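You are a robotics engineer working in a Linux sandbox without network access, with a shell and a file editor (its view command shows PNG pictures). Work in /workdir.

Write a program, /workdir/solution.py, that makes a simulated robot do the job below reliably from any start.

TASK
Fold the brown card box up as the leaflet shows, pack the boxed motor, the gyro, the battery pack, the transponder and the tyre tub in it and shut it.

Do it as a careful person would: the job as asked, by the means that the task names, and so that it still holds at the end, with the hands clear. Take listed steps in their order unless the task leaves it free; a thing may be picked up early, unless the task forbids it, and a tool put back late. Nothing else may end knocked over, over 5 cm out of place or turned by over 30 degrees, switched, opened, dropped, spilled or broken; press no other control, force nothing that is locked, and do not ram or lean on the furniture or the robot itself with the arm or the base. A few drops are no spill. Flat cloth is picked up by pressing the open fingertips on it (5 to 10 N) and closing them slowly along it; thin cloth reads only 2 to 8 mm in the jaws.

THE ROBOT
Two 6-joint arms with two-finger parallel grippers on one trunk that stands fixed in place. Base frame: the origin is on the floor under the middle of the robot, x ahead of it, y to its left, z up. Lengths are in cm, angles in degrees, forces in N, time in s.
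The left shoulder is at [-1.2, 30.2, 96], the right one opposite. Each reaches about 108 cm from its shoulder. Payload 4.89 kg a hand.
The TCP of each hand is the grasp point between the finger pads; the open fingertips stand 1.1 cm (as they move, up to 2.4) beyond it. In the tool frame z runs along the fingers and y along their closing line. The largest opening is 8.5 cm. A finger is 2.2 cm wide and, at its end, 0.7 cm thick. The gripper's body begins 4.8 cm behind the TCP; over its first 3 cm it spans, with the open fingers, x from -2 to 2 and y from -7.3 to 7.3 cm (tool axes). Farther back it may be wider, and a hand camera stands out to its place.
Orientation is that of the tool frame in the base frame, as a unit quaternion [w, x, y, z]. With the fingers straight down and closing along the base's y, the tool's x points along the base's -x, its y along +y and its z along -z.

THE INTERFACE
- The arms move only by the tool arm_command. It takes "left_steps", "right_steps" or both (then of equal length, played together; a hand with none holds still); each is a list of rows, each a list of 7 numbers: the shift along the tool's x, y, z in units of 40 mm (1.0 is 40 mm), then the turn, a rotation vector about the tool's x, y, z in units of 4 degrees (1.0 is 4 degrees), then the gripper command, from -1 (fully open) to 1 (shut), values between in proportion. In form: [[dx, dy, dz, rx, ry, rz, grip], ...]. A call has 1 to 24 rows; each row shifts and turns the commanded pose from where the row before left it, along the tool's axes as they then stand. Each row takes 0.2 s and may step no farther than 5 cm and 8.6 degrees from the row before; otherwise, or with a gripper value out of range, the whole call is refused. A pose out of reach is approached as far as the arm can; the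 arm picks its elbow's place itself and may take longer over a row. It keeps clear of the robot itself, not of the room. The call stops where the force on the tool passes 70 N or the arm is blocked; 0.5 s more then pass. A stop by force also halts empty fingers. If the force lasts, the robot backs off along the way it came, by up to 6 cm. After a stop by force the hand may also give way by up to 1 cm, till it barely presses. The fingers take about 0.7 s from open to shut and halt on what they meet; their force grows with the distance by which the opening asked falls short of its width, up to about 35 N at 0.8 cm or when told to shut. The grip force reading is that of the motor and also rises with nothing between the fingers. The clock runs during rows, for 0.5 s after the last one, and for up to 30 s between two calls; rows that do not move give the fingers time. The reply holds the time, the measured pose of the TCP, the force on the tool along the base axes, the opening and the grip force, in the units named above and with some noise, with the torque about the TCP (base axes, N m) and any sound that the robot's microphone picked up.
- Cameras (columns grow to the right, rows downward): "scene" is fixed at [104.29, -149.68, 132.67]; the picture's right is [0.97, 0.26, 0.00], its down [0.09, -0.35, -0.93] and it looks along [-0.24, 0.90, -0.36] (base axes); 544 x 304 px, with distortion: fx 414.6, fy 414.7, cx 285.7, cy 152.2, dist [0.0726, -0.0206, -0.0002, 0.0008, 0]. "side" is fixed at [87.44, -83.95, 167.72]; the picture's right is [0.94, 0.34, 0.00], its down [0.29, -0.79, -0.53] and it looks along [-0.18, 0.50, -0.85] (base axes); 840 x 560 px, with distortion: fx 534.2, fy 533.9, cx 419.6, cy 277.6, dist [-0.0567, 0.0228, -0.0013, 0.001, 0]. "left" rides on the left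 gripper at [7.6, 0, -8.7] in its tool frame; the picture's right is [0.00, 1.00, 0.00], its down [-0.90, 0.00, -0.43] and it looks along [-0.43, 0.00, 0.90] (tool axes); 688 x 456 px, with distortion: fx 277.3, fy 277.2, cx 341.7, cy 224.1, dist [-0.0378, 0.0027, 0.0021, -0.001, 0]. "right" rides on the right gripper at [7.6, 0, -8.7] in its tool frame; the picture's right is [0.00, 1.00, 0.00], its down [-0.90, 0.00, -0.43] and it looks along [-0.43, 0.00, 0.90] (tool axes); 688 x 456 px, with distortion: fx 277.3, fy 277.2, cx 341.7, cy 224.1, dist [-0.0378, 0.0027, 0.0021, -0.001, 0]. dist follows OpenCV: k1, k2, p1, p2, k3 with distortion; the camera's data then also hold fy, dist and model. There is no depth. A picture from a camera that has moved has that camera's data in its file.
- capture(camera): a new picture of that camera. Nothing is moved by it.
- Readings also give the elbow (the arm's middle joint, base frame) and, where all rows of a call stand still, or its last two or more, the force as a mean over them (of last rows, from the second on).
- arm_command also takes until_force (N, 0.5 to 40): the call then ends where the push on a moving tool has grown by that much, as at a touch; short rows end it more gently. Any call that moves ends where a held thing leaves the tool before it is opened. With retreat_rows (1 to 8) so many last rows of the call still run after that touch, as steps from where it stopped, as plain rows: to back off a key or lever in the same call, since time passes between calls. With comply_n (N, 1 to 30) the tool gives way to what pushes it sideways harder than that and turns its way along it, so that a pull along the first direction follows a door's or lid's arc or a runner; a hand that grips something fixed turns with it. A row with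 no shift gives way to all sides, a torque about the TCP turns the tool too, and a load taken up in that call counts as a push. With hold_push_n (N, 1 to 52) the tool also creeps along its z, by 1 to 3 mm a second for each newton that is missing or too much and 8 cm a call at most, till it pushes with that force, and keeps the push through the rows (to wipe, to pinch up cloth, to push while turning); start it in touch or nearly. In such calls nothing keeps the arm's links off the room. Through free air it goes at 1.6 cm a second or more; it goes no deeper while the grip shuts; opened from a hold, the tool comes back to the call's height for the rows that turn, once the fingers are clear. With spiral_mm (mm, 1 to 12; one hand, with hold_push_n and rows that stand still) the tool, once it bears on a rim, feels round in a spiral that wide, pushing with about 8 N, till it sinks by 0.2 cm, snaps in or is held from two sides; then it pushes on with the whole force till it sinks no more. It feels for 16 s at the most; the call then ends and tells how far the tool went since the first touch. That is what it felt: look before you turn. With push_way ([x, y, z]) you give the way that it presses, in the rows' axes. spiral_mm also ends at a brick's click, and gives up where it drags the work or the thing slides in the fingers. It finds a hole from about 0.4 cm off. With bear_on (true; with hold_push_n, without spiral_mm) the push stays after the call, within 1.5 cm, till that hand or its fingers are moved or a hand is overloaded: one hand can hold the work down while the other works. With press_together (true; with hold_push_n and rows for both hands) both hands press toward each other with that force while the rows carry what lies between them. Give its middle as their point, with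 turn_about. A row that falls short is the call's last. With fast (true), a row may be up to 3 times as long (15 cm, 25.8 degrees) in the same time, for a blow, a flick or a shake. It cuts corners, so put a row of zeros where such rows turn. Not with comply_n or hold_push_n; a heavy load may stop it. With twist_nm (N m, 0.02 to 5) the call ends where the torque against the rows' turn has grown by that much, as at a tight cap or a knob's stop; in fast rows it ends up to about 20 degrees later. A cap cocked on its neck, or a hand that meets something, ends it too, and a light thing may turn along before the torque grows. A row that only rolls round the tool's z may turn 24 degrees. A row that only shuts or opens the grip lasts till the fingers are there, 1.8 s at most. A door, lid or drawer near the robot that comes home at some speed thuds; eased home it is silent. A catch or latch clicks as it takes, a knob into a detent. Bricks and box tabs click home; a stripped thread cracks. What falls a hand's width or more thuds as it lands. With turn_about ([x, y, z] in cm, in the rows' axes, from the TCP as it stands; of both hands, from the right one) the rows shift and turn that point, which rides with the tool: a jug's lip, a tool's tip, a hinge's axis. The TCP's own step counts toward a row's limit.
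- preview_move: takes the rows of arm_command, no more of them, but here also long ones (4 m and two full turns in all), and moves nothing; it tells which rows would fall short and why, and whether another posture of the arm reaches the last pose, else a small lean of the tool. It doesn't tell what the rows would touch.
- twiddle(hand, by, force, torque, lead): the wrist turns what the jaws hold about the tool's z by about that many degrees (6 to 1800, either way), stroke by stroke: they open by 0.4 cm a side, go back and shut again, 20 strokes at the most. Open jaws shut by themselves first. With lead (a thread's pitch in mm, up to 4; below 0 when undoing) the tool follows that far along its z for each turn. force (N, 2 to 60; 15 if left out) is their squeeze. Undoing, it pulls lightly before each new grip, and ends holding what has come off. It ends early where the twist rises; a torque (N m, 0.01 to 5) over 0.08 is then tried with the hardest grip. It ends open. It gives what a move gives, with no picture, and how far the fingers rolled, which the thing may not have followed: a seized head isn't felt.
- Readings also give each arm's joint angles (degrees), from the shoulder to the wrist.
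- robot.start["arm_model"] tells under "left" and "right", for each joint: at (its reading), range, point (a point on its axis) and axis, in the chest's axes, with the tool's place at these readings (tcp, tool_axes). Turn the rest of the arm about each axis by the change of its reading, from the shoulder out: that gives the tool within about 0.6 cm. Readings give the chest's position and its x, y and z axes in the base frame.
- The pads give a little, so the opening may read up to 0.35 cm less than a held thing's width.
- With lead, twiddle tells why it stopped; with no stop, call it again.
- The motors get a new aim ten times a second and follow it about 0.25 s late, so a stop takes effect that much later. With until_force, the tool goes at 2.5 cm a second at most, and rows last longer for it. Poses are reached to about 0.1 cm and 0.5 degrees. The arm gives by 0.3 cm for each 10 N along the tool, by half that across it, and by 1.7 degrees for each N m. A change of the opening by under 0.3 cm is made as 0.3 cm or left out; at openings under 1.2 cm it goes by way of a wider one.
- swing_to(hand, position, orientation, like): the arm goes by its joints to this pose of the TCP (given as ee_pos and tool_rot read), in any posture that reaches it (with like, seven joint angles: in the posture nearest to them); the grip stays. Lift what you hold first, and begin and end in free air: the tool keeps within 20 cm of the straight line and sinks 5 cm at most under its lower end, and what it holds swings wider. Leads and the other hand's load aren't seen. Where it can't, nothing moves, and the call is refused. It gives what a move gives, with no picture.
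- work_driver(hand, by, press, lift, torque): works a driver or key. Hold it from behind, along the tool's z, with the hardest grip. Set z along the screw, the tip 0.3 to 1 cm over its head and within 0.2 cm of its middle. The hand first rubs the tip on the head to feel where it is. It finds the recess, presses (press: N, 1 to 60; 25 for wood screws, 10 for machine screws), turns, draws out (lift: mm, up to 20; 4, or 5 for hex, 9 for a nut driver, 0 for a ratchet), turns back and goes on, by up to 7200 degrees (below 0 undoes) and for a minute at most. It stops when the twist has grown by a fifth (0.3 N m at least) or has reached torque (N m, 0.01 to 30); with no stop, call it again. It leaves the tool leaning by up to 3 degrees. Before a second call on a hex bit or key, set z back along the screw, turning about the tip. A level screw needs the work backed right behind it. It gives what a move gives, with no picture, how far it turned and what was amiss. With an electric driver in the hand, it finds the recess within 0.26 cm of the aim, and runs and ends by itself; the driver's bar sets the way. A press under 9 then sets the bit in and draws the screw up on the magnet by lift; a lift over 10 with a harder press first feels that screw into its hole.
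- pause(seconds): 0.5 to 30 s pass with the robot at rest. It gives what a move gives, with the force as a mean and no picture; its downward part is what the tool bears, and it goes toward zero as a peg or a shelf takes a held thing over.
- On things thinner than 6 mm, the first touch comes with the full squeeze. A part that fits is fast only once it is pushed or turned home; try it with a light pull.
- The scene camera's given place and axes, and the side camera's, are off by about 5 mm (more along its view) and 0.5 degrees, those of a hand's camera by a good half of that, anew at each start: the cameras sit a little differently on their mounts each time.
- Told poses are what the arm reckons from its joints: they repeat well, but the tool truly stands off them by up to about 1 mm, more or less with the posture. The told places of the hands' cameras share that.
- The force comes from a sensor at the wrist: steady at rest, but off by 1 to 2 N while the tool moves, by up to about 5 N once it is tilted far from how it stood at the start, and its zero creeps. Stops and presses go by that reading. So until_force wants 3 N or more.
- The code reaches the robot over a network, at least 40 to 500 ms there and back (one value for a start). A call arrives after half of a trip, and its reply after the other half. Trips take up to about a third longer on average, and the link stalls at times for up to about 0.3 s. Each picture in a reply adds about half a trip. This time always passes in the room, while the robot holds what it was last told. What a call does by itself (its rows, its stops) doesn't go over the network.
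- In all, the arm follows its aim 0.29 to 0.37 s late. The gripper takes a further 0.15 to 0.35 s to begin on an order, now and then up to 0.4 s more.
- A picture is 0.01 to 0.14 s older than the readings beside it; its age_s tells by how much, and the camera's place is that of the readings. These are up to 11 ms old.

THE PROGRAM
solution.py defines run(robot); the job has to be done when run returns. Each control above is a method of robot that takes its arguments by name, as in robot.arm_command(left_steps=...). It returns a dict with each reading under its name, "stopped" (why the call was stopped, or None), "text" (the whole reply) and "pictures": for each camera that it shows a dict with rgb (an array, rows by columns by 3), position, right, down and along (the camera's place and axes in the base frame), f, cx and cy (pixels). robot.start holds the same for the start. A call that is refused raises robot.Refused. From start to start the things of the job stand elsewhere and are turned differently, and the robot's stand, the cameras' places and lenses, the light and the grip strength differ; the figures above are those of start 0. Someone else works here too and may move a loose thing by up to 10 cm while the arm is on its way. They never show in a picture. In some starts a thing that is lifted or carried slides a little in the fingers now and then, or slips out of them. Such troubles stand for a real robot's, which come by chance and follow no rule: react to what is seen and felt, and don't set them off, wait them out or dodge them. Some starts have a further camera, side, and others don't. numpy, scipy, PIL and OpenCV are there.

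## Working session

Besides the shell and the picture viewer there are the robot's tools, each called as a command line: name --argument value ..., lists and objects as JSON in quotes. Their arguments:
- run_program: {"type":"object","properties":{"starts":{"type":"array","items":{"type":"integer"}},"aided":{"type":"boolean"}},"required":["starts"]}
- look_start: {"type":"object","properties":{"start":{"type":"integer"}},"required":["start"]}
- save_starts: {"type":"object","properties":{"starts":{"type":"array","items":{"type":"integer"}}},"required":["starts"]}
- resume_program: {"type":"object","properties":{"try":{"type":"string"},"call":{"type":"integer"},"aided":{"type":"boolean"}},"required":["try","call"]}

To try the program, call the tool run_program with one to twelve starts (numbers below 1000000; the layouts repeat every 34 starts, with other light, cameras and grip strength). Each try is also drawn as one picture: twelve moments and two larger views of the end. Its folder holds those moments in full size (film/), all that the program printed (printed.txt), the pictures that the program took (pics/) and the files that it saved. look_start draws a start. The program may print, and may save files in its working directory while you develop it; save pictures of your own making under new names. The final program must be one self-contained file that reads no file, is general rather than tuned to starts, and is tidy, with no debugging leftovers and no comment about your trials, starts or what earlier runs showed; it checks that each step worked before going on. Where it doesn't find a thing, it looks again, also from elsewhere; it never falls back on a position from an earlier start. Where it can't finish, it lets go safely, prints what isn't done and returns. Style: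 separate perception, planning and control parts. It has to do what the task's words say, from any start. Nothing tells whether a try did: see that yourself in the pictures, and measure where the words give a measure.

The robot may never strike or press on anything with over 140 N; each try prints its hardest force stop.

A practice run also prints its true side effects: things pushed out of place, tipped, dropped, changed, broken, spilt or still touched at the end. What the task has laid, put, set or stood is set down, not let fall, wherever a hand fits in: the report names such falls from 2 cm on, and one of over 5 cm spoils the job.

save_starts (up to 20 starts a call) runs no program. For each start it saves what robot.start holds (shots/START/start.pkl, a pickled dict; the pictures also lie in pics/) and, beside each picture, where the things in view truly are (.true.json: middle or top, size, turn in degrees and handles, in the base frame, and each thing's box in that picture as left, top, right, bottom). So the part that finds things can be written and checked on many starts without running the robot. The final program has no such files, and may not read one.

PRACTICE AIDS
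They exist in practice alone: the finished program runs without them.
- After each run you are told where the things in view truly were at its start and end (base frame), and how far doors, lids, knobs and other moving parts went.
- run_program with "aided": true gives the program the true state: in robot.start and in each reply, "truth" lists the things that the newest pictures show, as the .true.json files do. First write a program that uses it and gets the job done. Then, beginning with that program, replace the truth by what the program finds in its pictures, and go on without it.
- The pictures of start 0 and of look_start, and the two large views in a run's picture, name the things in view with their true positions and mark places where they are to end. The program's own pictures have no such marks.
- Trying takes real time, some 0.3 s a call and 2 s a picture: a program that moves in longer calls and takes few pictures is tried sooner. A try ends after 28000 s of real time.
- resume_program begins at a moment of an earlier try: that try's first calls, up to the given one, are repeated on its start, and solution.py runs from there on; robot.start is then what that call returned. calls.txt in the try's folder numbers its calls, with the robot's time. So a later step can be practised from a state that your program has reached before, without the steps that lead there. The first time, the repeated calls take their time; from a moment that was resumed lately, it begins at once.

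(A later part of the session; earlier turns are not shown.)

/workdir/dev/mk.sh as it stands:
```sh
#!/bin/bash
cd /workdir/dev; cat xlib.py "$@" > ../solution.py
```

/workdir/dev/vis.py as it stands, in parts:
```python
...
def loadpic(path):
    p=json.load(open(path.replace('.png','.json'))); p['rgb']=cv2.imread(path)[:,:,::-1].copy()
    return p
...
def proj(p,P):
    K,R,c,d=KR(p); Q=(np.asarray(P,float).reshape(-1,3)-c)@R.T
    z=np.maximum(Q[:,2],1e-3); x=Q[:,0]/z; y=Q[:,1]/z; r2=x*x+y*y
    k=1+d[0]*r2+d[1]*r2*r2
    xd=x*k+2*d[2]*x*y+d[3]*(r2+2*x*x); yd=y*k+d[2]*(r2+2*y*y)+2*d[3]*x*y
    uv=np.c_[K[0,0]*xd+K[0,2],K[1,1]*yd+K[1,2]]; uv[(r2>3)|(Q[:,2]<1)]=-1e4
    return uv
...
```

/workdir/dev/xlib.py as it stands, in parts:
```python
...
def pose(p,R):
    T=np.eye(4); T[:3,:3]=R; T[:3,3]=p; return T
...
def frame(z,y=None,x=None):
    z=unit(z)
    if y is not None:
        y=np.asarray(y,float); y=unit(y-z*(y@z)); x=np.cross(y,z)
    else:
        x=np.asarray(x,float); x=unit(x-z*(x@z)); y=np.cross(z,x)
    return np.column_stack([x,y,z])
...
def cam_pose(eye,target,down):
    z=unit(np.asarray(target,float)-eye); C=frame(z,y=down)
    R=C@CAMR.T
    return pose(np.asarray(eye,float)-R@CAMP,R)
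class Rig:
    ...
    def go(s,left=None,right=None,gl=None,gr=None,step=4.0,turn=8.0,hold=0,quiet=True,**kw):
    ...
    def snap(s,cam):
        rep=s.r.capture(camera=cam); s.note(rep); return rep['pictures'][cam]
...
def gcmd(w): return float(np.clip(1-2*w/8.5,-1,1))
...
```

resume_program --try "007_start0" --call 38 --aided true

```text
start 0: the program ran to its end; ended at 97 s after 22 calls; force stops 0; side effects: parcel is still touched; parcel good tag was dropped, not set down; picture: runs/017_start0/film.png
truly, at the start (base frame, cm): brown card box middle [80.3, -33.7, 74.1], turned 41.0 degrees; boxed motor middle [106.7, -54.8, 75.2], turned 19.0 degrees; brown card box inside top [80.2, -33.6, 74.3], turned 41.0 degrees; gyro middle [102.7, -35.6, 75.0], turned 107.0 degrees; battery pack middle [97.3, -52.7, 75.2], turned 117.0 degrees; transponder middle [43.2, 2.0, 75.0], turned 131.0 degrees; tyre tub middle [45.0, -9.5, 75.1], turned 168.0 degrees; brown card box lid flap middle [61.7, -12.1, 74.1], turned to 0.0 degrees (shut 90.0, open 0.0); brown card box lid middle [67.6, -19.0, 74.1], turned to 0.0 degrees (shut 90.0, open 0.0); brown card box right lid wing middle [75.9, -11.5, 74.1], turned to 0.0 degrees (shut 90.0, open 0.0); brown card box left lid wing middle [59.0, -26.0, 74.1], turned to 0.0 degrees (shut 90.0, open 0.0); card box leaflet middle [89.8, -9.1, 88.5], turned -45.0 degrees; brown card box back wall middle [73.8, -26.1, 74.1], turned to -0.0 degrees (shut 90.0, open 0.0); brown card box left back ear middle [64.6, -34.1, 74.1], turned to 0.0 degrees (shut 90.0, open 0.0); brown card box right back ear middle [83.1, -18.2, 74.1], turned to 0.0 degrees (shut 90.0, open 0.0); brown card box left side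 middle [71.0, -41.7, 74.1], turned to 0.0 degrees (shut 90.0, open 0.0)
truly, at the end (base frame, cm): brown card box middle [64.6, -18.4, 74.1], turned 44.0 degrees; boxed motor middle [106.7, -54.8, 75.2], turned 19.0 degrees; brown card box inside top [64.5, -18.3, 74.3], turned 44.0 degrees; gyro middle [102.7, -35.6, 75.0], turned 107.0 degrees; battery pack middle [97.3, -52.7, 75.2], turned 117.0 degrees; transponder middle [56.2, 20.2, 75.0], turned 134.0 degrees; brown card box left side middle [55.9, -26.7, 75.0], turned to 18.5 degrees (shut 90.0, open 0.0); brown card box right side middle [73.4, -9.9, 74.2], turned to 0.4 degrees (shut 90.0, open 0.0); brown card box back wall middle [57.7, -11.2, 74.1], turned to 0.1 degrees (shut 90.0, open 0.0); brown card box left front ear middle [62.8, -34.0, 75.0], turned to -0.0 degrees (shut 90.0, open 0.0); brown card box right back ear middle [66.6, -2.8, 74.2], turned to 0.3 degrees (shut 90.0, open 0.0); brown card box left back ear middle [49.0, -19.5, 75.0], turned to 0.3 degrees (shut 90.0, open 0.0); brown card box front wall middle [71.5, -25.6, 74.2], turned to 0.0 degrees (shut 90.0, open 0.0); brown card box right front ear middle [80.3, -17.2, 74.2], turned to 0.1 degrees (shut 90.0, open 0.0); brown card box wall top middle [73.5, -27.7, 74.2], turned to 0.0 degrees (shut 90.0, open 0.0); brown card box lid middle [51.2, -4.3, 74.2], turned to -0.1 degrees (shut 90.0, open 0.0)
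truly, parts that move: brown card box lid flap turns from 90 (shut) to 0 (open) degrees: 0 at the start, 0 to 0 on the way, 0 at the end; brown card box lid turns from 90 (shut) to 0 (open) degrees: 0 at the start, -0.1 to 0 on the way, -0.1 at the end; brown card box right lid wing turns from 90 (shut) to 0 (open) degrees: 0 at the start, 0 to 0.3 on the way, 0.3 at the end; brown card box left lid wing turns from 90 (shut) to 0 (open) degrees: 0 at the start, 0 to 0 on the way, 0 at the end; brown card box back wall turns from 90 (shut) to 0 (open) degrees: -0 at the start, -0 to 0.1 on the way, 0.1 at the end; brown card box left back ear turns from 90 (shut) to 0 (open) degrees: 0 at the start, 0 to 0.3 on the way, 0.3 at the end; brown card box right back ear turns from 90 (shut) to 0 (open) degrees: 0 at the start, 0 to 0.3 on the way, 0.3 at the end; brown card box left side turns from 90 (shut) to 0 (open) degrees: 0 at the start, 0 to 45.4 on the way, 18.5 at the end
free right tip[-11.38  -1.98   3.46] F[ 0.   -0.28  0.  ] w8.51 
 left tip[4.96 1.97 0.72] F[-2.66  9.3  27.4 ] w0.0 
    right tip[-10.32  -2.12   0.51] F[-11.21  -2.89   0.4 ] w8.58 
8 right tip[-10.21  -2.1    1.19] F[-9.36 -4.   -1.4 ] w8.58 
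   >> {'left side': 8.3} [64.6, -18.4, 74.1] 44.0 0
12 right tip[-10.14  -2.11   1.53] F[-10.43  -3.1   -1.2 ] w8.58 
   >> {'left side': 11.9} [64.6, -18.4, 74.1] 44.0 0
16 right tip[-10.02  -2.09   1.9 ] F[-9.36 -3.3  -1.4 ] w8.58 
   >> {'left side': 16.2} [64.6, -18.4, 74.1] 44.0 0
20 right tip[-9.88 -2.09  2.29] F[-10.63  -3.74  -0.3 ] w8.58 
   >> {'left side': 21.2} [64.6, -18.4, 74.1] 44.0 0
25 right tip[-9.71 -2.08  2.72] F[-9.3 -2.8 -0.2] w8.58 
   >> {'left side': 26.2} [64.6, -18.4, 74.1] 44.0 0
30 right tip[-9.48 -2.09  3.08] F[-8.72 -4.07  0.4 ] w8.58 
   >> {'left side': 30.9} [64.6, -18.4, 74.1] 44.0 0
36 right tip[-9.16 -2.1   3.57] F[-8.39 -1.87  1.6 ] w8.58 
   >> {'left side': 37.4} [64.6, -18.4, 74.1] 44.0 0
44 right tip[-8.67 -2.07  4.15] F[-5.21 -1.9   1.2 ] w8.58 
   >> {'left side': 45.4} [64.6, -18.4, 74.1] 44.0 0
   >> {'left side': 18.5} [64.6, -18.4, 74.1] 44.0 0
```

```bash
cd /workdir/dev
cat > e4.py <<'E'
def run(robot):
    g=Rig(robot)
    T=pose([55,5,105],frame(-Z,y=[1,0,0]))
    g.go(left=T)
    c=np.array([55,5,110.])
    g.go(right=cam_pose(c+[0,-30,0],c,-Z),gr=1)
    for w in(8.5,4,0):
        g.go(gl=gcmd(w),hold=5); g.snap('right'); print(g.last['left_ee_pos'],g.last['left_tool_rot'])
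    g.go(left=pose([55,5,105],frame(-Z,y=[0,1,0]))); g.snap('right'); print(g.last['left_ee_pos'],g.last['left_tool_rot'])
E
./mk.sh e4.py
```

```text
(no output)
```

run_program --starts '[0]'

```text
start 0: the program crashed; ended at 9 s after 4 calls; force stops 0; side effects: none; picture: runs/018_start0/film.png
truly, at the start (base frame, cm): brown card box middle [80.3, -33.7, 74.1], turned 41.0 degrees; boxed motor middle [106.7, -54.8, 75.2], turned 19.0 degrees; brown card box inside top [80.2, -33.6, 74.3], turned 41.0 degrees; gyro middle [102.7, -35.6, 75.0], turned 107.0 degrees; battery pack middle [97.3, -52.7, 75.2], turned 117.0 degrees; transponder middle [43.2, 2.0, 75.0], turned 131.0 degrees; tyre tub middle [45.0, -9.5, 75.1], turned 168.0 degrees; brown card box lid flap middle [61.7, -12.1, 74.1], turned to 0.0 degrees (shut 90.0, open 0.0); brown card box lid middle [67.6, -19.0, 74.1], turned to 0.0 degrees (shut 90.0, open 0.0); brown card box right lid wing middle [75.9, -11.5, 74.1], turned to 0.0 degrees (shut 90.0, open 0.0); brown card box left lid wing middle [59.0, -26.0, 74.1], turned to 0.0 degrees (shut 90.0, open 0.0); card box leaflet middle [89.8, -9.1, 88.5], turned -45.0 degrees; brown card box back wall middle [73.8, -26.1, 74.1], turned to -0.0 degrees (shut 90.0, open 0.0); brown card box left back ear middle [64.6, -34.1, 74.1], turned to 0.0 degrees (shut 90.0, open 0.0); brown card box right back ear middle [83.1, -18.2, 74.1], turned to 0.0 degrees (shut 90.0, open 0.0); brown card box left side middle [71.0, -41.7, 74.1], turned to 0.0 degrees (shut 90.0, open 0.0)
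truly, at the end (base frame, cm): brown card box middle [80.3, -33.7, 74.1], turned 41.0 degrees; boxed motor middle [106.7, -54.8, 75.2], turned 19.0 degrees; brown card box inside top [80.2, -33.6, 74.3], turned 41.0 degrees; gyro middle [102.7, -35.6, 75.0], turned 107.0 degrees; battery pack middle [97.3, -52.7, 75.2], turned 117.0 degrees; transponder middle [43.2, 2.0, 75.0], turned 131.0 degrees; tyre tub middle [45.0, -9.5, 75.1], turned 168.0 degrees; brown card box lid flap middle [61.7, -12.1, 74.1], turned to 0.0 degrees (shut 90.0, open 0.0); brown card box left lid wing middle [59.0, -26.0, 74.1], turned to 0.0 degrees (shut 90.0, open 0.0); brown card box lid middle [67.6, -19.0, 74.1], turned to 0.0 degrees (shut 90.0, open 0.0); brown card box right lid wing middle [75.9, -11.5, 74.1], turned to 0.0 degrees (shut 90.0, open 0.0); brown card box left back ear middle [64.6, -34.1, 74.1], turned to 0.0 degrees (shut 90.0, open 0.0); brown card box back wall middle [73.8, -26.1, 74.1], turned to -0.0 degrees (shut 90.0, open 0.0); card box leaflet middle [89.8, -9.1, 88.5], turned -45.0 degrees; brown card box right back ear middle [83.1, -18.2, 74.1], turned to 0.0 degrees (shut 90.0, open 0.0)
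truly, parts that move: brown card box lid flap turns from 90 (shut) to 0 (open) degrees: 0 at the start, 0 to 0 on the way, 0 at the end; brown card box lid turns from 90 (shut) to 0 (open) degrees: 0 at the start, 0 to 0 on the way, 0 at the end; brown card box right lid wing turns from 90 (shut) to 0 (open) degrees: 0 at the start, 0 to 0 on the way, 0 at the end; brown card box left lid wing turns from 90 (shut) to 0 (open) degrees: 0 at the start, 0 to 0 on the way, 0 at the end; brown card box back wall turns from 90 (shut) to 0 (open) degrees: -0 at the start, -0 to -0 on the way, -0 at the end; brown card box left back ear turns from 90 (shut) to 0 (open) degrees: 0 at the start, 0 to 0 on the way, 0 at the end; brown card box right back ear turns from 90 (shut) to 0 (open) degrees: 0 at the start, 0 to 0 on the way, 0 at the end; brown card box left side turns from 90 (shut) to 0 (open) degrees: 0 at the start, 0 to 0 on the way, 0 at the end
Traceback (most recent call last):
  File "solution.py", line 148, in run
    g.go(gl=gcmd(w),hold=5); g.snap('right'); print(g.last['left_ee_pos'],g.last['left_tool_rot'])
                                                    ~~~~~~^^^^^^^^^^^^^^^
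KeyError: 'left_ee_pos'
```

```bash
cd /workdir/dev; cat > /tmp/t.py <<'E'
import sys; sys.path.insert(0,'/workdir/dev')
from vis import *
d=sorted(glob.glob('/workdir/runs/*'))[-1]
fs=sorted(glob.glob(d+'/pics/*_right.png'))[1:]
out=[]
for f in fs:
    p=loadpic(f); s=22
    xs=np.arange(-11,11,1/s); zs=np.arange(-32,4,1/s); X,Zz=np.meshgrid(xs,zs)
    Pp=np.c_[55+X.ravel(),5+0*X.ravel(),105-Zz.ravel()]
    uv=proj(p,Pp).reshape(*X.shape,2).astype(np.float32)
    im=cv2.remap(p['rgb'],uv[...,0],uv[...,1],cv2.INTER_CUBIC); im=(255*(im/255.)**.55).astype(np.uint8)
    for k in range(-10,11,2): cv2.line(im,((k+11)*s,0),((k+11)*s,2000),(255,60,60),1) if k%4==0 else None
    for k in range(-32,4,4): cv2.line(im,(0,(k+32)*s),(2000,(k+32)*s),(255,60,60),1); cv2.putText(im,str(k),(2,(k+32)*s-2),0,.45,(255,255,0))
    out.append(im)
cv2.imwrite('/workdir/tmp/a.png',np.hstack(out)[:,:,::-1])
E
python3 /tmp/t.py
```

```text
(no output)
```

View /workdir/tmp/a.png

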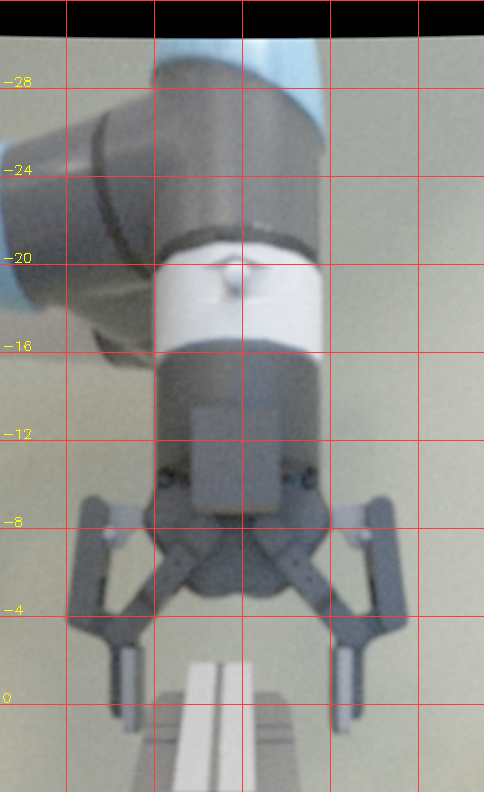

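```bash
cd /workdir; ls; ls dev; cat dev/xlib.py
```

```text
dev
pics
runs
shots
solution.py
start0
tmp
e1.py
e2.py
e3.py
e4.py
mk.sh
vis.py
xlib.py
import numpy as np, cv2, pickle, time, json
from scipy.spatial.transform import Rotation as Rot, Slerp
np.set_printoptions(precision=2, suppress=True, linewidth=200)
def unit(v):
    v=np.asarray(v,float); return v/np.linalg.norm(v)
def pose(p,R):
    T=np.eye(4); T[:3,:3]=R; T[:3,3]=p; return T
def rot(axis,deg): return Rot.from_rotvec(unit(axis)*np.radians(deg)).as_matrix()
def frame(z,y=None,x=None):
    z=unit(z)
    if y is not None:
        y=np.asarray(y,float); y=unit(y-z*(y@z)); x=np.cross(y,z)
    else:
        x=np.asarray(x,float); x=unit(x-z*(x@z)); y=np.cross(z,x)
    return np.column_stack([x,y,z])
def q2R(q): return Rot.from_quat([q[1],q[2],q[3],q[0]]).as_matrix()
def R2q(R):
    q=Rot.from_matrix(R).as_quat(); return [float(q[3]),float(q[0]),float(q[1]),float(q[2])]
def interp(A,B,t):
    rv=Rot.from_matrix(A[:3,:3].T@B[:3,:3]).as_rotvec()
    return pose(A[:3,3]*(1-t)+B[:3,3]*t,A[:3,:3]@Rot.from_rotvec(rv*t).as_matrix())
def gap(A,B):
    return np.linalg.norm(A[:3,3]-B[:3,3]),np.degrees(Rot.from_matrix(A[:3,:3].T@B[:3,:3]).magnitude())
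def row(A,B,g):
    d=A[:3,:3].T@(B[:3,3]-A[:3,3])/4.0
    r=np.degrees(Rot.from_matrix(A[:3,:3].T@B[:3,:3]).as_rotvec())/4.0
    return [float(v) for v in (*d,*r,g)]
CAMR=np.column_stack([[0,1,0],unit([-0.9,0,-0.43]),unit([-0.43,0,0.9])])
CAMP=np.array([7.6,0,-8.7])
def cam_pose(eye,target,down):
    z=unit(np.asarray(target,float)-eye); C=frame(z,y=down)
    R=C@CAMR.T
    return pose(np.asarray(eye,float)-R@CAMP,R)
class Rig:
    def __init__(s,robot):
        s.r=robot; s.last=robot.start; s.truth={}
        s.cmd={h:s.meas(h) for h in('left','right')}
        s.grip={h:float(np.clip(1-2*robot.start[h+'_width']/8.5,-1,1)) for h in s.cmd}
        s.note(robot.start)
    def note(s,rep):
        s.last=rep
        tr=rep.get('truth')
        if tr:
            for t in (tr['things'] if isinstance(tr,dict) else tr): s.truth[t['name']]=t
    def meas(s,h): return pose(s.last[h+'_ee_pos'],q2R(s.last[h+'_tool_rot']))
    def go(s,left=None,right=None,gl=None,gr=None,step=4.0,turn=8.0,hold=0,quiet=True,**kw):
        way={h:([w] if isinstance(w,np.ndarray) else list(w)) for h,w in(('left',left),('right',right)) if w is not None}
        for h,g in(('left',gl),('right',gr)):
            if g is not None:
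                s.grip[h]=g; way.setdefault(h,[s.cmd[h]])
        n=max(len(w) for w in way.values())
        for h in way: way[h]=[s.cmd[h]]+way[h]+[way[h][-1]]*(n-len(way[h]))
        path={h:[s.cmd[h]] for h in way}
        for i in range(n):
            k=1
            for h in way:
                d,a=gap(way[h][i],way[h][i+1]); k=max(k,int(np.ceil(max(d/step,a/turn)-1e-6)))
            for h in way: path[h]+=[interp(way[h][i],way[h][i+1],(j+1)/k) for j in range(k)]
        for h in way: path[h]+=[path[h][-1]]*hold
        N=len(path[h])-1
        for a in range(0,N,24):
            b=min(N,a+24)
            args={h+'_steps':[row(path[h][i],path[h][i+1],s.grip[h]) for i in range(a,b)] for h in way}
            rep=s.r.arm_command(**args,**kw); s.note(rep)
            for h in way:
                s.cmd[h]=path[h][b]
                d,an=gap(s.cmd[h],s.meas(h))
                if not quiet: print(f"t={rep['clock']:.1f} {h} cmd{s.cmd[h][:3,3]} err{s.meas(h)[:3,3]-s.cmd[h][:3,3]} {an:.1f}deg F{np.array(rep[h+'_force'])} w{rep[h+'_width']} stop={rep['stopped']}")
                if d>1.3 or an>4: print('!! short',h,round(d,1),round(an,1),[l for l in rep['text'].split('\n') if not l.startswith(('left_','right_','chest','clock'))])
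                if rep['stopped'] or kw or d>1.3 or an>4: s.cmd[h]=s.meas(h)
                if rep['stopped'] and not kw: print('!! stop',rep['stopped'])
            if rep['stopped']: return rep
        return rep
    def swing(s,h,T,like=None):
        kw={} if like is None else {'like':[float(v) for v in like]}
        rep=s.r.swing_to(hand=h,position=[float(v) for v in T[:3,3]],orientation=R2q(T[:3,:3]),**kw); s.note(rep); s.cmd[h]=T
        print('swing',h,gap(T,s.meas(h)),rep[h+'_joint angles'],rep['stopped']); return rep
    def snap(s,cam):
        rep=s.r.capture(camera=cam); s.note(rep); return rep['pictures'][cam]
    def angles(s):
        return {n.replace('brown card box ',''):t['now'] for n,t in s.truth.items() if 'now' in t}
Z=np.array([0,0,1.])
def tip_len(w): return 1.1+np.sqrt(5.715**2-(w/2-0.54)**2)-4.35
def gcmd(w): return float(np.clip(1-2*w/8.5,-1,1))
def tp(p,z,y=None,x=None,w=0.0,off=(0,0,0)):
    R=frame(z,y=y,x=x)
    return pose(np.asarray(p,float)-R@(np.array([0,0,tip_len(w)])+np.asarray(off,float)),R)
def up(T,d): 
    T=T.copy(); T[2,3]+=d; return T
def sh(T,d):
    T=T.copy(); T[:3,3]+=d; return T
def box_frame(g):
    b=g.truth['brown card box']; c=np.array(b['centre']); c[2]=74.0
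    return pose(c,rot(Z,b['yaw']))
def P(B,x,y,z): return (B@np.array([x,y,z,1.]))[:3]
SIDE={'left':-1.0,'right':1.0}
LIM=np.array([[-170,170],[-95,112],[2,164],[-66,273],[-170,170],[-175,175.]])
def fk(h,q):
    s=SIDE[h]; q=np.radians(q); a=s*q[0]
    e=np.array([np.cos(a),np.sin(a),0]); n=np.array([-e[1],e[0],0]); m=s*n
    S=np.array([6,-42*s,96.]); d=lambda t:e*np.sin(t)+Z*np.cos(t)
    E=S+42.5*d(q[1]); W1=E+39.2*d(q[1]+q[2]); t=q[1]+q[2]-q[3]+np.pi/2
    W2=W1+13.35*m; W3=W2+10*d(t); z=d(t+np.pi/2)*np.sin(q[4])+m*np.cos(q[4])
    x0=-d(t); R0=np.column_stack([x0,np.cross(z,x0),z])
    R=R0@rot(Z,np.degrees(q[5])*s)
    return dict(S=S,E=E,W1=W1,W2=W2,W3=W3,m=m,T=pose(W3+24.21*z,R))
def ik(h,T,flip=False):
    s=SIDE[h]; S=np.array([6,-42*s,96.]); z=T[:3,2]; W3=T[:3,3]-24.21*z; r=W3-S
    rho=np.hypot(r[0],r[1])
    if rho<14: return None
    a=np.arctan2(r[1],r[0])-s*np.arcsin(13.35/rho)
    e=np.array([np.cos(a),np.sin(a),0]); m=s*np.array([-e[1],e[0],0])
    q5=np.arccos(np.clip(z@m,-1,1))*(-1 if flip else 1); k=np.sign(np.sin(q5))
    t=np.arctan2(k*(z@e),k*(z@Z))-np.pi/2
    d=e*np.sin(t)+Z*np.cos(t); w=r-10*d; x,y=w@e,w[2]; L=np.hypot(x,y)
    c=(L*L-42.5**2-39.2**2)/(2*42.5*39.2)
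    if abs(c)>1: return None
    q3=np.arccos(c); q2=np.arctan2(x,y)-np.arctan2(39.2*np.sin(q3),42.5+39.2*c)
    q4=(np.degrees(q2+q3-t+np.pi/2)+76.5)%360-76.5
    x0=-d; y0=np.cross(z,x0); q6=s*np.arctan2(T[:3,0]@y0,T[:3,0]@x0)
    return np.array([np.degrees(s*a),np.degrees(q2),np.degrees(q3),q4,np.degrees(q5),np.degrees(q6)])
def q6(rep,h): q=rep[h+'_joint angles']; return np.array(q[:2]+q[3:],float)
def ang(g,*names,cam='side'):
    g.snap(cam); a=g.angles(); b=g.truth['brown card box']
    print('   >>',{n:a.get(n) for n in names},b['centre'],b['yaw'],b['tilt'])
def st(g,B,h,tag=''):
    M=np.linalg.inv(B)@g.meas(h); t=M[:3,3]+M[:3,2]*tip_len(g.last[h+'_width'])
    print(f"{tag} {h} tip{t} F{B[:3,:3].T@np.array(g.last[h+'_force'])} w{g.last[h+'_width']} {(g.last['stopped'] or '')[:70]}")
def about(T,p,axis,deg):
    R=rot(axis,deg); return pose(p+R@(T[:3,3]-p),R@T[:3,:3])
def box_now(g,cam='side'):
    g.snap(cam); b=g.truth['brown card box']; c=np.array(b['centre'],float); c[2]=74
    yaw=b['yaw']
    best=0
    for n,loc in(('lid',(0,12.52)),('back wall',(0,7.4)),('left side',(-9.65,0)),('right side',(9.65,0)),('front wall',(0,-7.4))):
        t=[t for t in g.last['truth'] if t['name']=='brown card box '+n]
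        if t and n!='lid':
            d=np.array(t[0]['pivot'][:2])-c[:2]; a=np.degrees(np.arctan2(d[1],d[0])-np.arctan2(loc[1],loc[0]))
            best+=1; yaw+=np.clip((a-b['yaw']+180)%360-180,-.5,.5)/3
    return pose(c,rot(Z,yaw))
```

```bash
cd /workdir; cat dev/vis.py; cat dev/e4.py; ls runs; ls shots/0 shots/0/pics
```

```text
import numpy as np, cv2, json, pickle, glob
def loadpic(path):
    p=json.load(open(path.replace('.png','.json'))); p['rgb']=cv2.imread(path)[:,:,::-1].copy()
    return p
def KR(p):
    K=np.array([[p['f'],0,p['cx']],[0,p.get('fy',p['f']),p['cy']],[0,0,1.]])
    R=np.array([p['right'],p['down'],p['along']],float)
    return K,R,np.array(p['position'],float),np.array(p.get('dist',[0]*5),float)
def proj(p,P):
    K,R,c,d=KR(p); Q=(np.asarray(P,float).reshape(-1,3)-c)@R.T
    z=np.maximum(Q[:,2],1e-3); x=Q[:,0]/z; y=Q[:,1]/z; r2=x*x+y*y
    k=1+d[0]*r2+d[1]*r2*r2
    xd=x*k+2*d[2]*x*y+d[3]*(r2+2*x*x); yd=y*k+d[2]*(r2+2*y*y)+2*d[3]*x*y
    uv=np.c_[K[0,0]*xd+K[0,2],K[1,1]*yd+K[1,2]]; uv[(r2>3)|(Q[:,2]<1)]=-1e4
    return uv
def back(p,uv,z):
    K,R,c,d=KR(p); n=cv2.undistortPoints(np.asarray(uv,float).reshape(-1,1,2),K,d).reshape(-1,2)
    r=np.c_[n,np.ones(len(n))]@R
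    return c+r*((z-c[2])/r[:,2])[:,None]
def ortho(p,o,ex,ey,xr,yr,s,z):
    xs=np.arange(xr[0],xr[1],1/s); ys=np.arange(yr[1],yr[0],-1/s)
    X,Y=np.meshgrid(xs,ys)
    P=np.array([o[0],o[1],z])+X.reshape(-1,1)*np.array([ex[0],ex[1],0])+Y.reshape(-1,1)*np.array([ey[0],ey[1],0])
    uv=proj(p,P).reshape(*X.shape,2).astype(np.float32)
    return cv2.remap(p['rgb'],uv[...,0],uv[...,1],cv2.INTER_CUBIC)
def truth(s):
    th={}
    for f in glob.glob(f'/workdir/shots/{s}/pics/*.true.json'):
        for t in json.load(open(f))['things']: th[t['name']]=t
    return th
def run(robot):
    g=Rig(robot)
    T=pose([55,5,105],frame(-Z,y=[1,0,0]))
    g.go(left=T)
    c=np.array([55,5,110.])
    g.go(right=cam_pose(c+[0,-30,0],c,-Z),gr=1)
    for w in(8.5,4,0):
        g.go(gl=gcmd(w),hold=5); g.snap('right'); print(g.last['left_ee_pos'],g.last['left_tool_rot'])
    g.go(left=pose([55,5,105],frame(-Z,y=[0,1,0]))); g.snap('right'); print(g.last['left_ee_pos'],g.last['left_tool_rot'])
003_start0
004_start0
005_start0
006_start0
007_start0
008_start0
009_start0
010_start0
011_start0
012_start0
013_start0
014_start0
015_start0
016_start0
017_start0
018_start0
shots/0:
pics
start.pkl

shots/0/pics:
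000_left.json
000_left.png
000_left.true.json
000_right.json
000_right.png
000_right.true.json
000_scene.json
000_scene.png
000_scene.true.json
000_side.json
000_side.png
000_side.true.json
```

View /workdir/start0/pics/000_side.png

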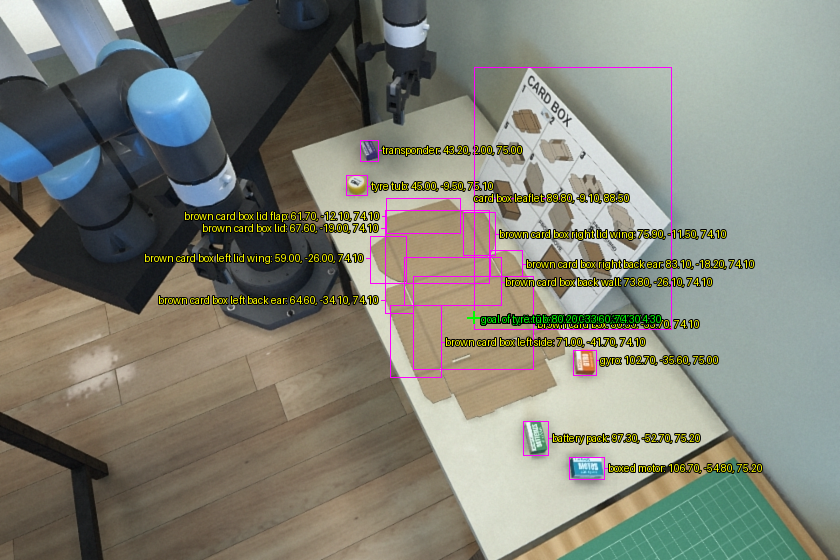

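View /workdir/start0/pics/000_scene.png

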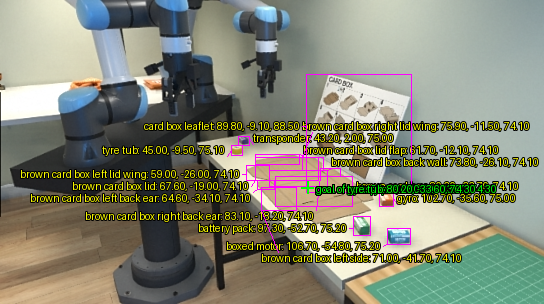

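```bash
cd /workdir; cat dev/e3.py; cat dev/e2.py; cat runs/017_start0/calls.txt | head -60; ls runs/017_start0 runs/017_start0/film; python3 -c "
import json
t=json.load(open('shots/0/pics/000_side.true.json'))
for x in t['things']: print(x)
"
```

```text
def run(robot):
    g=Rig(robot)
    B=pose([64.4,-18.5,74],rot(Z,44.3)); X,Y=B[:3,0],B[:3,1]
    al=np.radians(-6); zd=-Z*np.cos(al)-X*np.sin(al)
    F=lambda x,z: tp(P(B,x,-2,z),zd,y=X,w=8.5,off=(0,-4.25,0))
    g.go(right=F(-15.6,3),gr=-1,hold=2); st(g,B,'right','free'); g.go(right=F(-15.4,0.02),step=1,hold=3)
    g.go(left=up(g.cmd["left"],-.5),step=.3,hold=2); st(g,B,"left")
    g.go(right=F(-14.1,.07),step=.2,hold=3); st(g,B,'right','   ')
    T=g.cmd['right']; last=0
    A=lambda a: sh(T,X*5.15*(1-np.cos(np.radians(a)))+Z*5.15*np.sin(np.radians(a)))
    for th in (8,12,16,20,25,30,36,44):
        g.go(right=[A(a) for a in np.linspace(last,th,3)[1:]],step=.3,hold=1); st(g,B,'right',th); ang(g,'left side'); last=th
        if th>8 and g.angles()['left side']<th*.55: break
    g.go(right=sh(g.cmd['right'],-X*1.5+Z*1),hold=3); ang(g,'left side')
def run(robot):
    g=Rig(robot)
    u=unit([1,-1,0]); v=unit([1,1,0])
    for n,uu in(('transponder',25),('tyre tub',33)):
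        t=g.truth[n]; c=np.array(t['centre']); a=(t['yaw']+90)%180 if n!='tyre tub' else 45
        y=rot(Z,a)@[1,0,0]
        T=tp([c[0],c[1],74.4],-Z,y=y,w=3)
        g.go(left=[up(T,10),T],gl=gcmd(7)); g.go(gl=1,hold=4)
        D=tp(u*uu+v*58+Z*74.45,-Z,y=v,w=3)
        g.go(left=[up(T,8),up(D,8),D]); g.go(gl=gcmd(6),hold=4); g.go(left=up(D,15))
    for w in(8.5,4,0):
        T=tp(u*35+v*35+Z*74,-Z,y=v,w=w)
        g.go(left=up(T,1.5),gl=gcmd(w),hold=3)
        g.go(left=up(T,-.5),step=.15,until_force=4)
        r=robot.pause(seconds=.5); g.note(r); print('touch',w,r['left_ee_pos'],r['left_force'],r['left_width'],tip_len(w))
        print(r['text'][-300:])
        g.go(left=sh(g.cmd['left'],Z*2))
    g.go(left=up(T,20))
    B=box_frame(g)
    T=tp(P(B,0,3,.3),-Z,y=B[:3,0],w=8.5)
    g.go(right=[up(T,10),up(T,1)])
    g.go(right=up(T,-.5),step=.15,until_force=4)
    r=robot.pause(seconds=.5); g.note(r); print('touch',r['right_ee_pos'],r['right_force'])
    B2=pose(u*50+v*31+Z*74,rot(Z,45))
    T=up(T,-.15); g.go(right=T,hold=3)
    T2=B2@np.linalg.inv(B)@T
    g.go(right=interp(T,T2,.5),step=1.5); g.go(right=T2,step=1.5,hold=3); g.go(right=up(T2,10))
    g.snap('side'); print(g.truth['brown card box'],B2[:3,3])
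1 2.8 s arm_command
2 5.1 s arm_command
3 7.7 s arm_command
4 10.0 s arm_command
5 11.0 s arm_command
6 13.9 s arm_command
7 16.2 s arm_command
8 19.9 s arm_command
9 22.2 s arm_command
10 23.3 s arm_command
11 25.6 s arm_command
12 28.8 s arm_command
13 29.9 s pause
14 30.9 s arm_command
15 32.4 s arm_command
16 35.7 s arm_command
17 36.8 s pause
18 37.7 s arm_command
19 39.3 s arm_command
20 42.7 s arm_command
21 43.8 s pause
22 44.7 s arm_command
23 46.5 s arm_command
24 50.0 s arm_command
25 52.4 s arm_command
26 53.5 s pause
27 55.1 s arm_command
28 58.0 s arm_command
29 61.6 s arm_command
30 62.9 s arm_command
31 63.0 s capture
32 63.2 s capture
33 65.4 s arm_command
34 68.1 s arm_command
35 70.0 s arm_command
36 71.0 s arm_command
37 72.3 s arm_command
38 74.6 s arm_command
39 76.6 s arm_command
40 78.5 s arm_command
41 80.1 s arm_command
42 82.8 s arm_command
43 84.5 s arm_command
44 84.6 s capture
45 86.0 s arm_command
46 86.1 s capture
47 87.5 s arm_command
48 87.6 s capture
49 89.0 s arm_command
50 89.1 s capture
51 90.5 s arm_command
52 90.6 s capture
53 92.0 s arm_command
54 92.1 s capture
55 93.5 s arm_command
56 93.6 s capture
57 95.4 s arm_command
58 95.5 s capture
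59 97.1 s arm_command
60 97.2 s capture
runs/017_start0:
calls.txt
film
film.png
pics
printed.txt
solution.py

runs/017_start0/film:
00_72s.png
01_72s.png
02_79s.png
03_79s.png
04_85s.png
05_85s.png
06_91s.png
07_91s.png
08_97s.png
09_97s.png
10_97s.png
11_97s.png
{'name': 'brown card box', 'centre': [80.3, -33.7, 74.1], 'size': [19.3, 14.8, 0.3], 'yaw': 41.0, 'tilt': 0, 'foot_top_z': [74.0, 74.3], 'box': [413, 276, 533, 369]}
{'name': 'boxed motor', 'centre': [106.7, -54.8, 75.2], 'size': [4.8, 3.0, 2.4], 'yaw': 19.0, 'tilt': 0, 'foot_top_z': [74.0, 76.4], 'box': [569, 457, 604, 479]}
{'name': 'brown card box inside', 'top': [80.2, -33.6, 74.3], 'size': [16.6, 11.1], 'yaw': 41.0}
{'name': 'gyro', 'centre': [102.7, -35.6, 75.0], 'size': [4.2, 3.2, 2.0], 'yaw': 107.0, 'tilt': 0, 'foot_top_z': [74.0, 76.0], 'box': [573, 350, 596, 375]}
{'name': 'battery pack', 'centre': [97.3, -52.7, 75.2], 'size': [5.0, 2.6, 2.5], 'yaw': 117.0, 'tilt': 0, 'foot_top_z': [74.0, 76.5], 'box': [523, 421, 548, 455]}
{'name': 'transponder', 'centre': [43.2, 2.0, 75.0], 'size': [4.6, 2.8, 2.0], 'yaw': 131.0, 'tilt': 0, 'foot_top_z': [74.0, 76.0], 'box': [360, 140, 378, 161]}
{'name': 'tyre tub', 'centre': [45.0, -9.5, 75.1], 'size': [4.4, 4.4, 2.3], 'yaw': 168.0, 'tilt': 0, 'foot_top_z': [74.0, 76.3], 'box': [346, 175, 367, 195]}
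{'name': 'brown card box lid flap', 'centre': [61.7, -12.1, 74.1], 'handles': [[60.8, -11.1, 74.1]], 'moves': 'turns', 'axis': [0.76, 0.65, 0.0], 'pivot': [63.1, -13.7, 74.1], 'now': 0.0, 'shut_open': [90.0, 0.0], 'box': [386, 198, 460, 233]}
{'name': 'brown card box lid', 'centre': [67.6, -19.0, 74.1], 'moves': 'turns', 'axis': [0.76, 0.65, 0.0], 'pivot': [72.1, -24.2, 74.1], 'now': 0.0, 'shut_open': [90.0, 0.0], 'box': [385, 210, 489, 283]}
{'name': 'brown card box right lid wing', 'centre': [75.9, -11.5, 74.1], 'handles': [[76.3, -9.5, 74.1]], 'moves': 'turns', 'axis': [0.65, -0.76, 0.0], 'pivot': [74.6, -13.0, 74.1], 'now': 0.0, 'shut_open': [90.0, 0.0], 'box': [463, 212, 495, 255]}
{'name': 'brown card box left lid wing', 'centre': [59.0, -26.0, 74.1], 'handles': [[57.0, -26.1, 74.1]], 'moves': 'turns', 'axis': [-0.65, 0.76, 0.0], 'pivot': [60.6, -25.0, 74.1], 'now': 0.0, 'shut_open': [90.0, 0.0], 'box': [370, 236, 406, 283]}
{'name': 'card box leaflet', 'centre': [89.8, -9.1, 88.5], 'size': [42.0, 13.6, 29.0], 'yaw': -45.0, 'tilt': 0, 'foot_top_z': [74.0, 103.0], 'box': [474, 67, 671, 329]}
{'name': 'brown card box back wall', 'centre': [73.8, -26.1, 74.1], 'moves': 'turns', 'axis': [0.76, 0.65, 0.0], 'pivot': [75.4, -28.1, 74.1], 'now': -0.0, 'shut_open': [90.0, 0.0], 'box': [404, 257, 501, 305]}
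{'name': 'brown card box left back ear', 'centre': [64.6, -34.1, 74.1], 'handles': [[63.9, -31.8, 74.1]], 'moves': 'turns', 'axis': [0.76, 0.65, 0.0], 'pivot': [66.4, -36.3, 74.1], 'now': 0.0, 'shut_open': [90.0, 0.0], 'box': [385, 283, 413, 313]}
{'name': 'brown card box right back ear', 'centre': [83.1, -18.2, 74.1], 'handles': [[81.3, -16.8, 74.1]], 'moves': 'turns', 'axis': [0.76, 0.65, 0.0], 'pivot': [85.0, -20.3, 74.1], 'now': 0.0, 'shut_open': [90.0, 0.0], 'box': [490, 250, 522, 276]}
{'name': 'brown card box left side', 'centre': [71.0, -41.7, 74.1], 'moves': 'turns', 'axis': [-0.65, 0.76, 0.0], 'pivot': [73.0, -40.0, 74.1], 'now': 0.0, 'shut_open': [90.0, 0.0], 'box': [390, 305, 441, 377]}
```

```bash
cd /workdir; ls tmp | head -80; ls runs/003_start0/pics runs/004_start0/pics runs/005_start0/pics | grep png | head -40
```

```text
a.png
b.png
geo.py
side0.png
side12.png
sum.py
000_left.png
000_right.png
000_scene.png
000_side.png
002_right.png
005_right.png
007_right.png
009_right.png
000_left.png
000_right.png
000_scene.png
000_side.png
041_side.png
042_side.png
043_side.png
052_side.png
054_side.png
057_side.png
059_side.png
061_side.png
064_side.png
066_side.png
069_side.png
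071_side.png
074_side.png
076_side.png
079_side.png
```

View /workdir/runs/003_start0/pics/002_right.png

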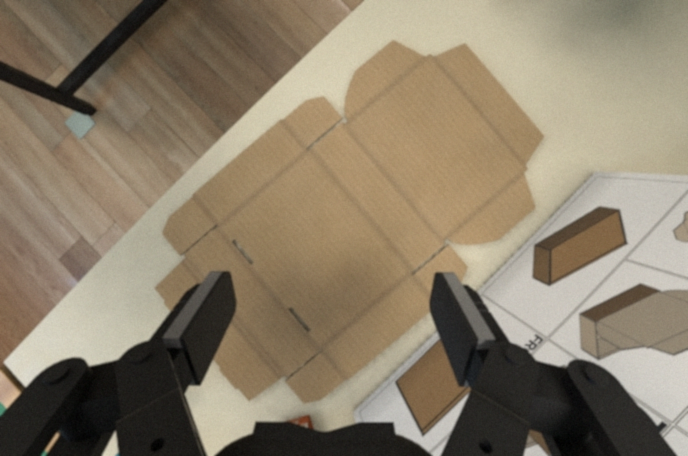

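View /workdir/runs/003_start0/pics/007_right.png

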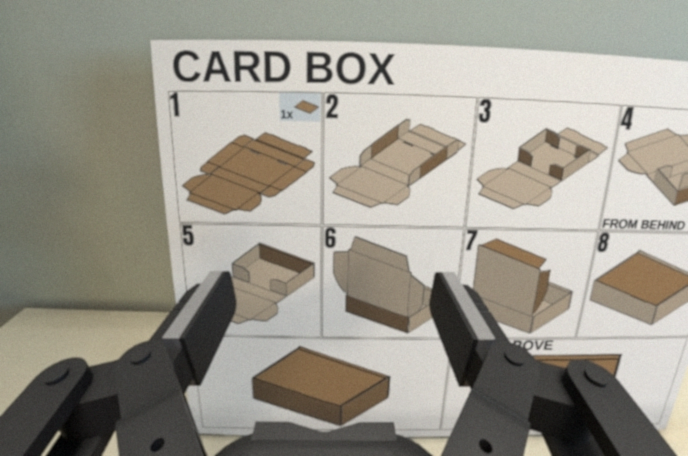

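```bash
cd /workdir/dev; python3 - <<'E'
s=open('xlib.py').read()
s=s.replace("        s.last=rep\n        tr=","        s.last={**s.last,**rep}\n        tr=")
open('xlib.py','w').write(s)
E
cat mk.sh; ./mk.sh e4.py
```

```text
#!/bin/bash
cd /workdir/dev; cat xlib.py "$@" > ../solution.py
```

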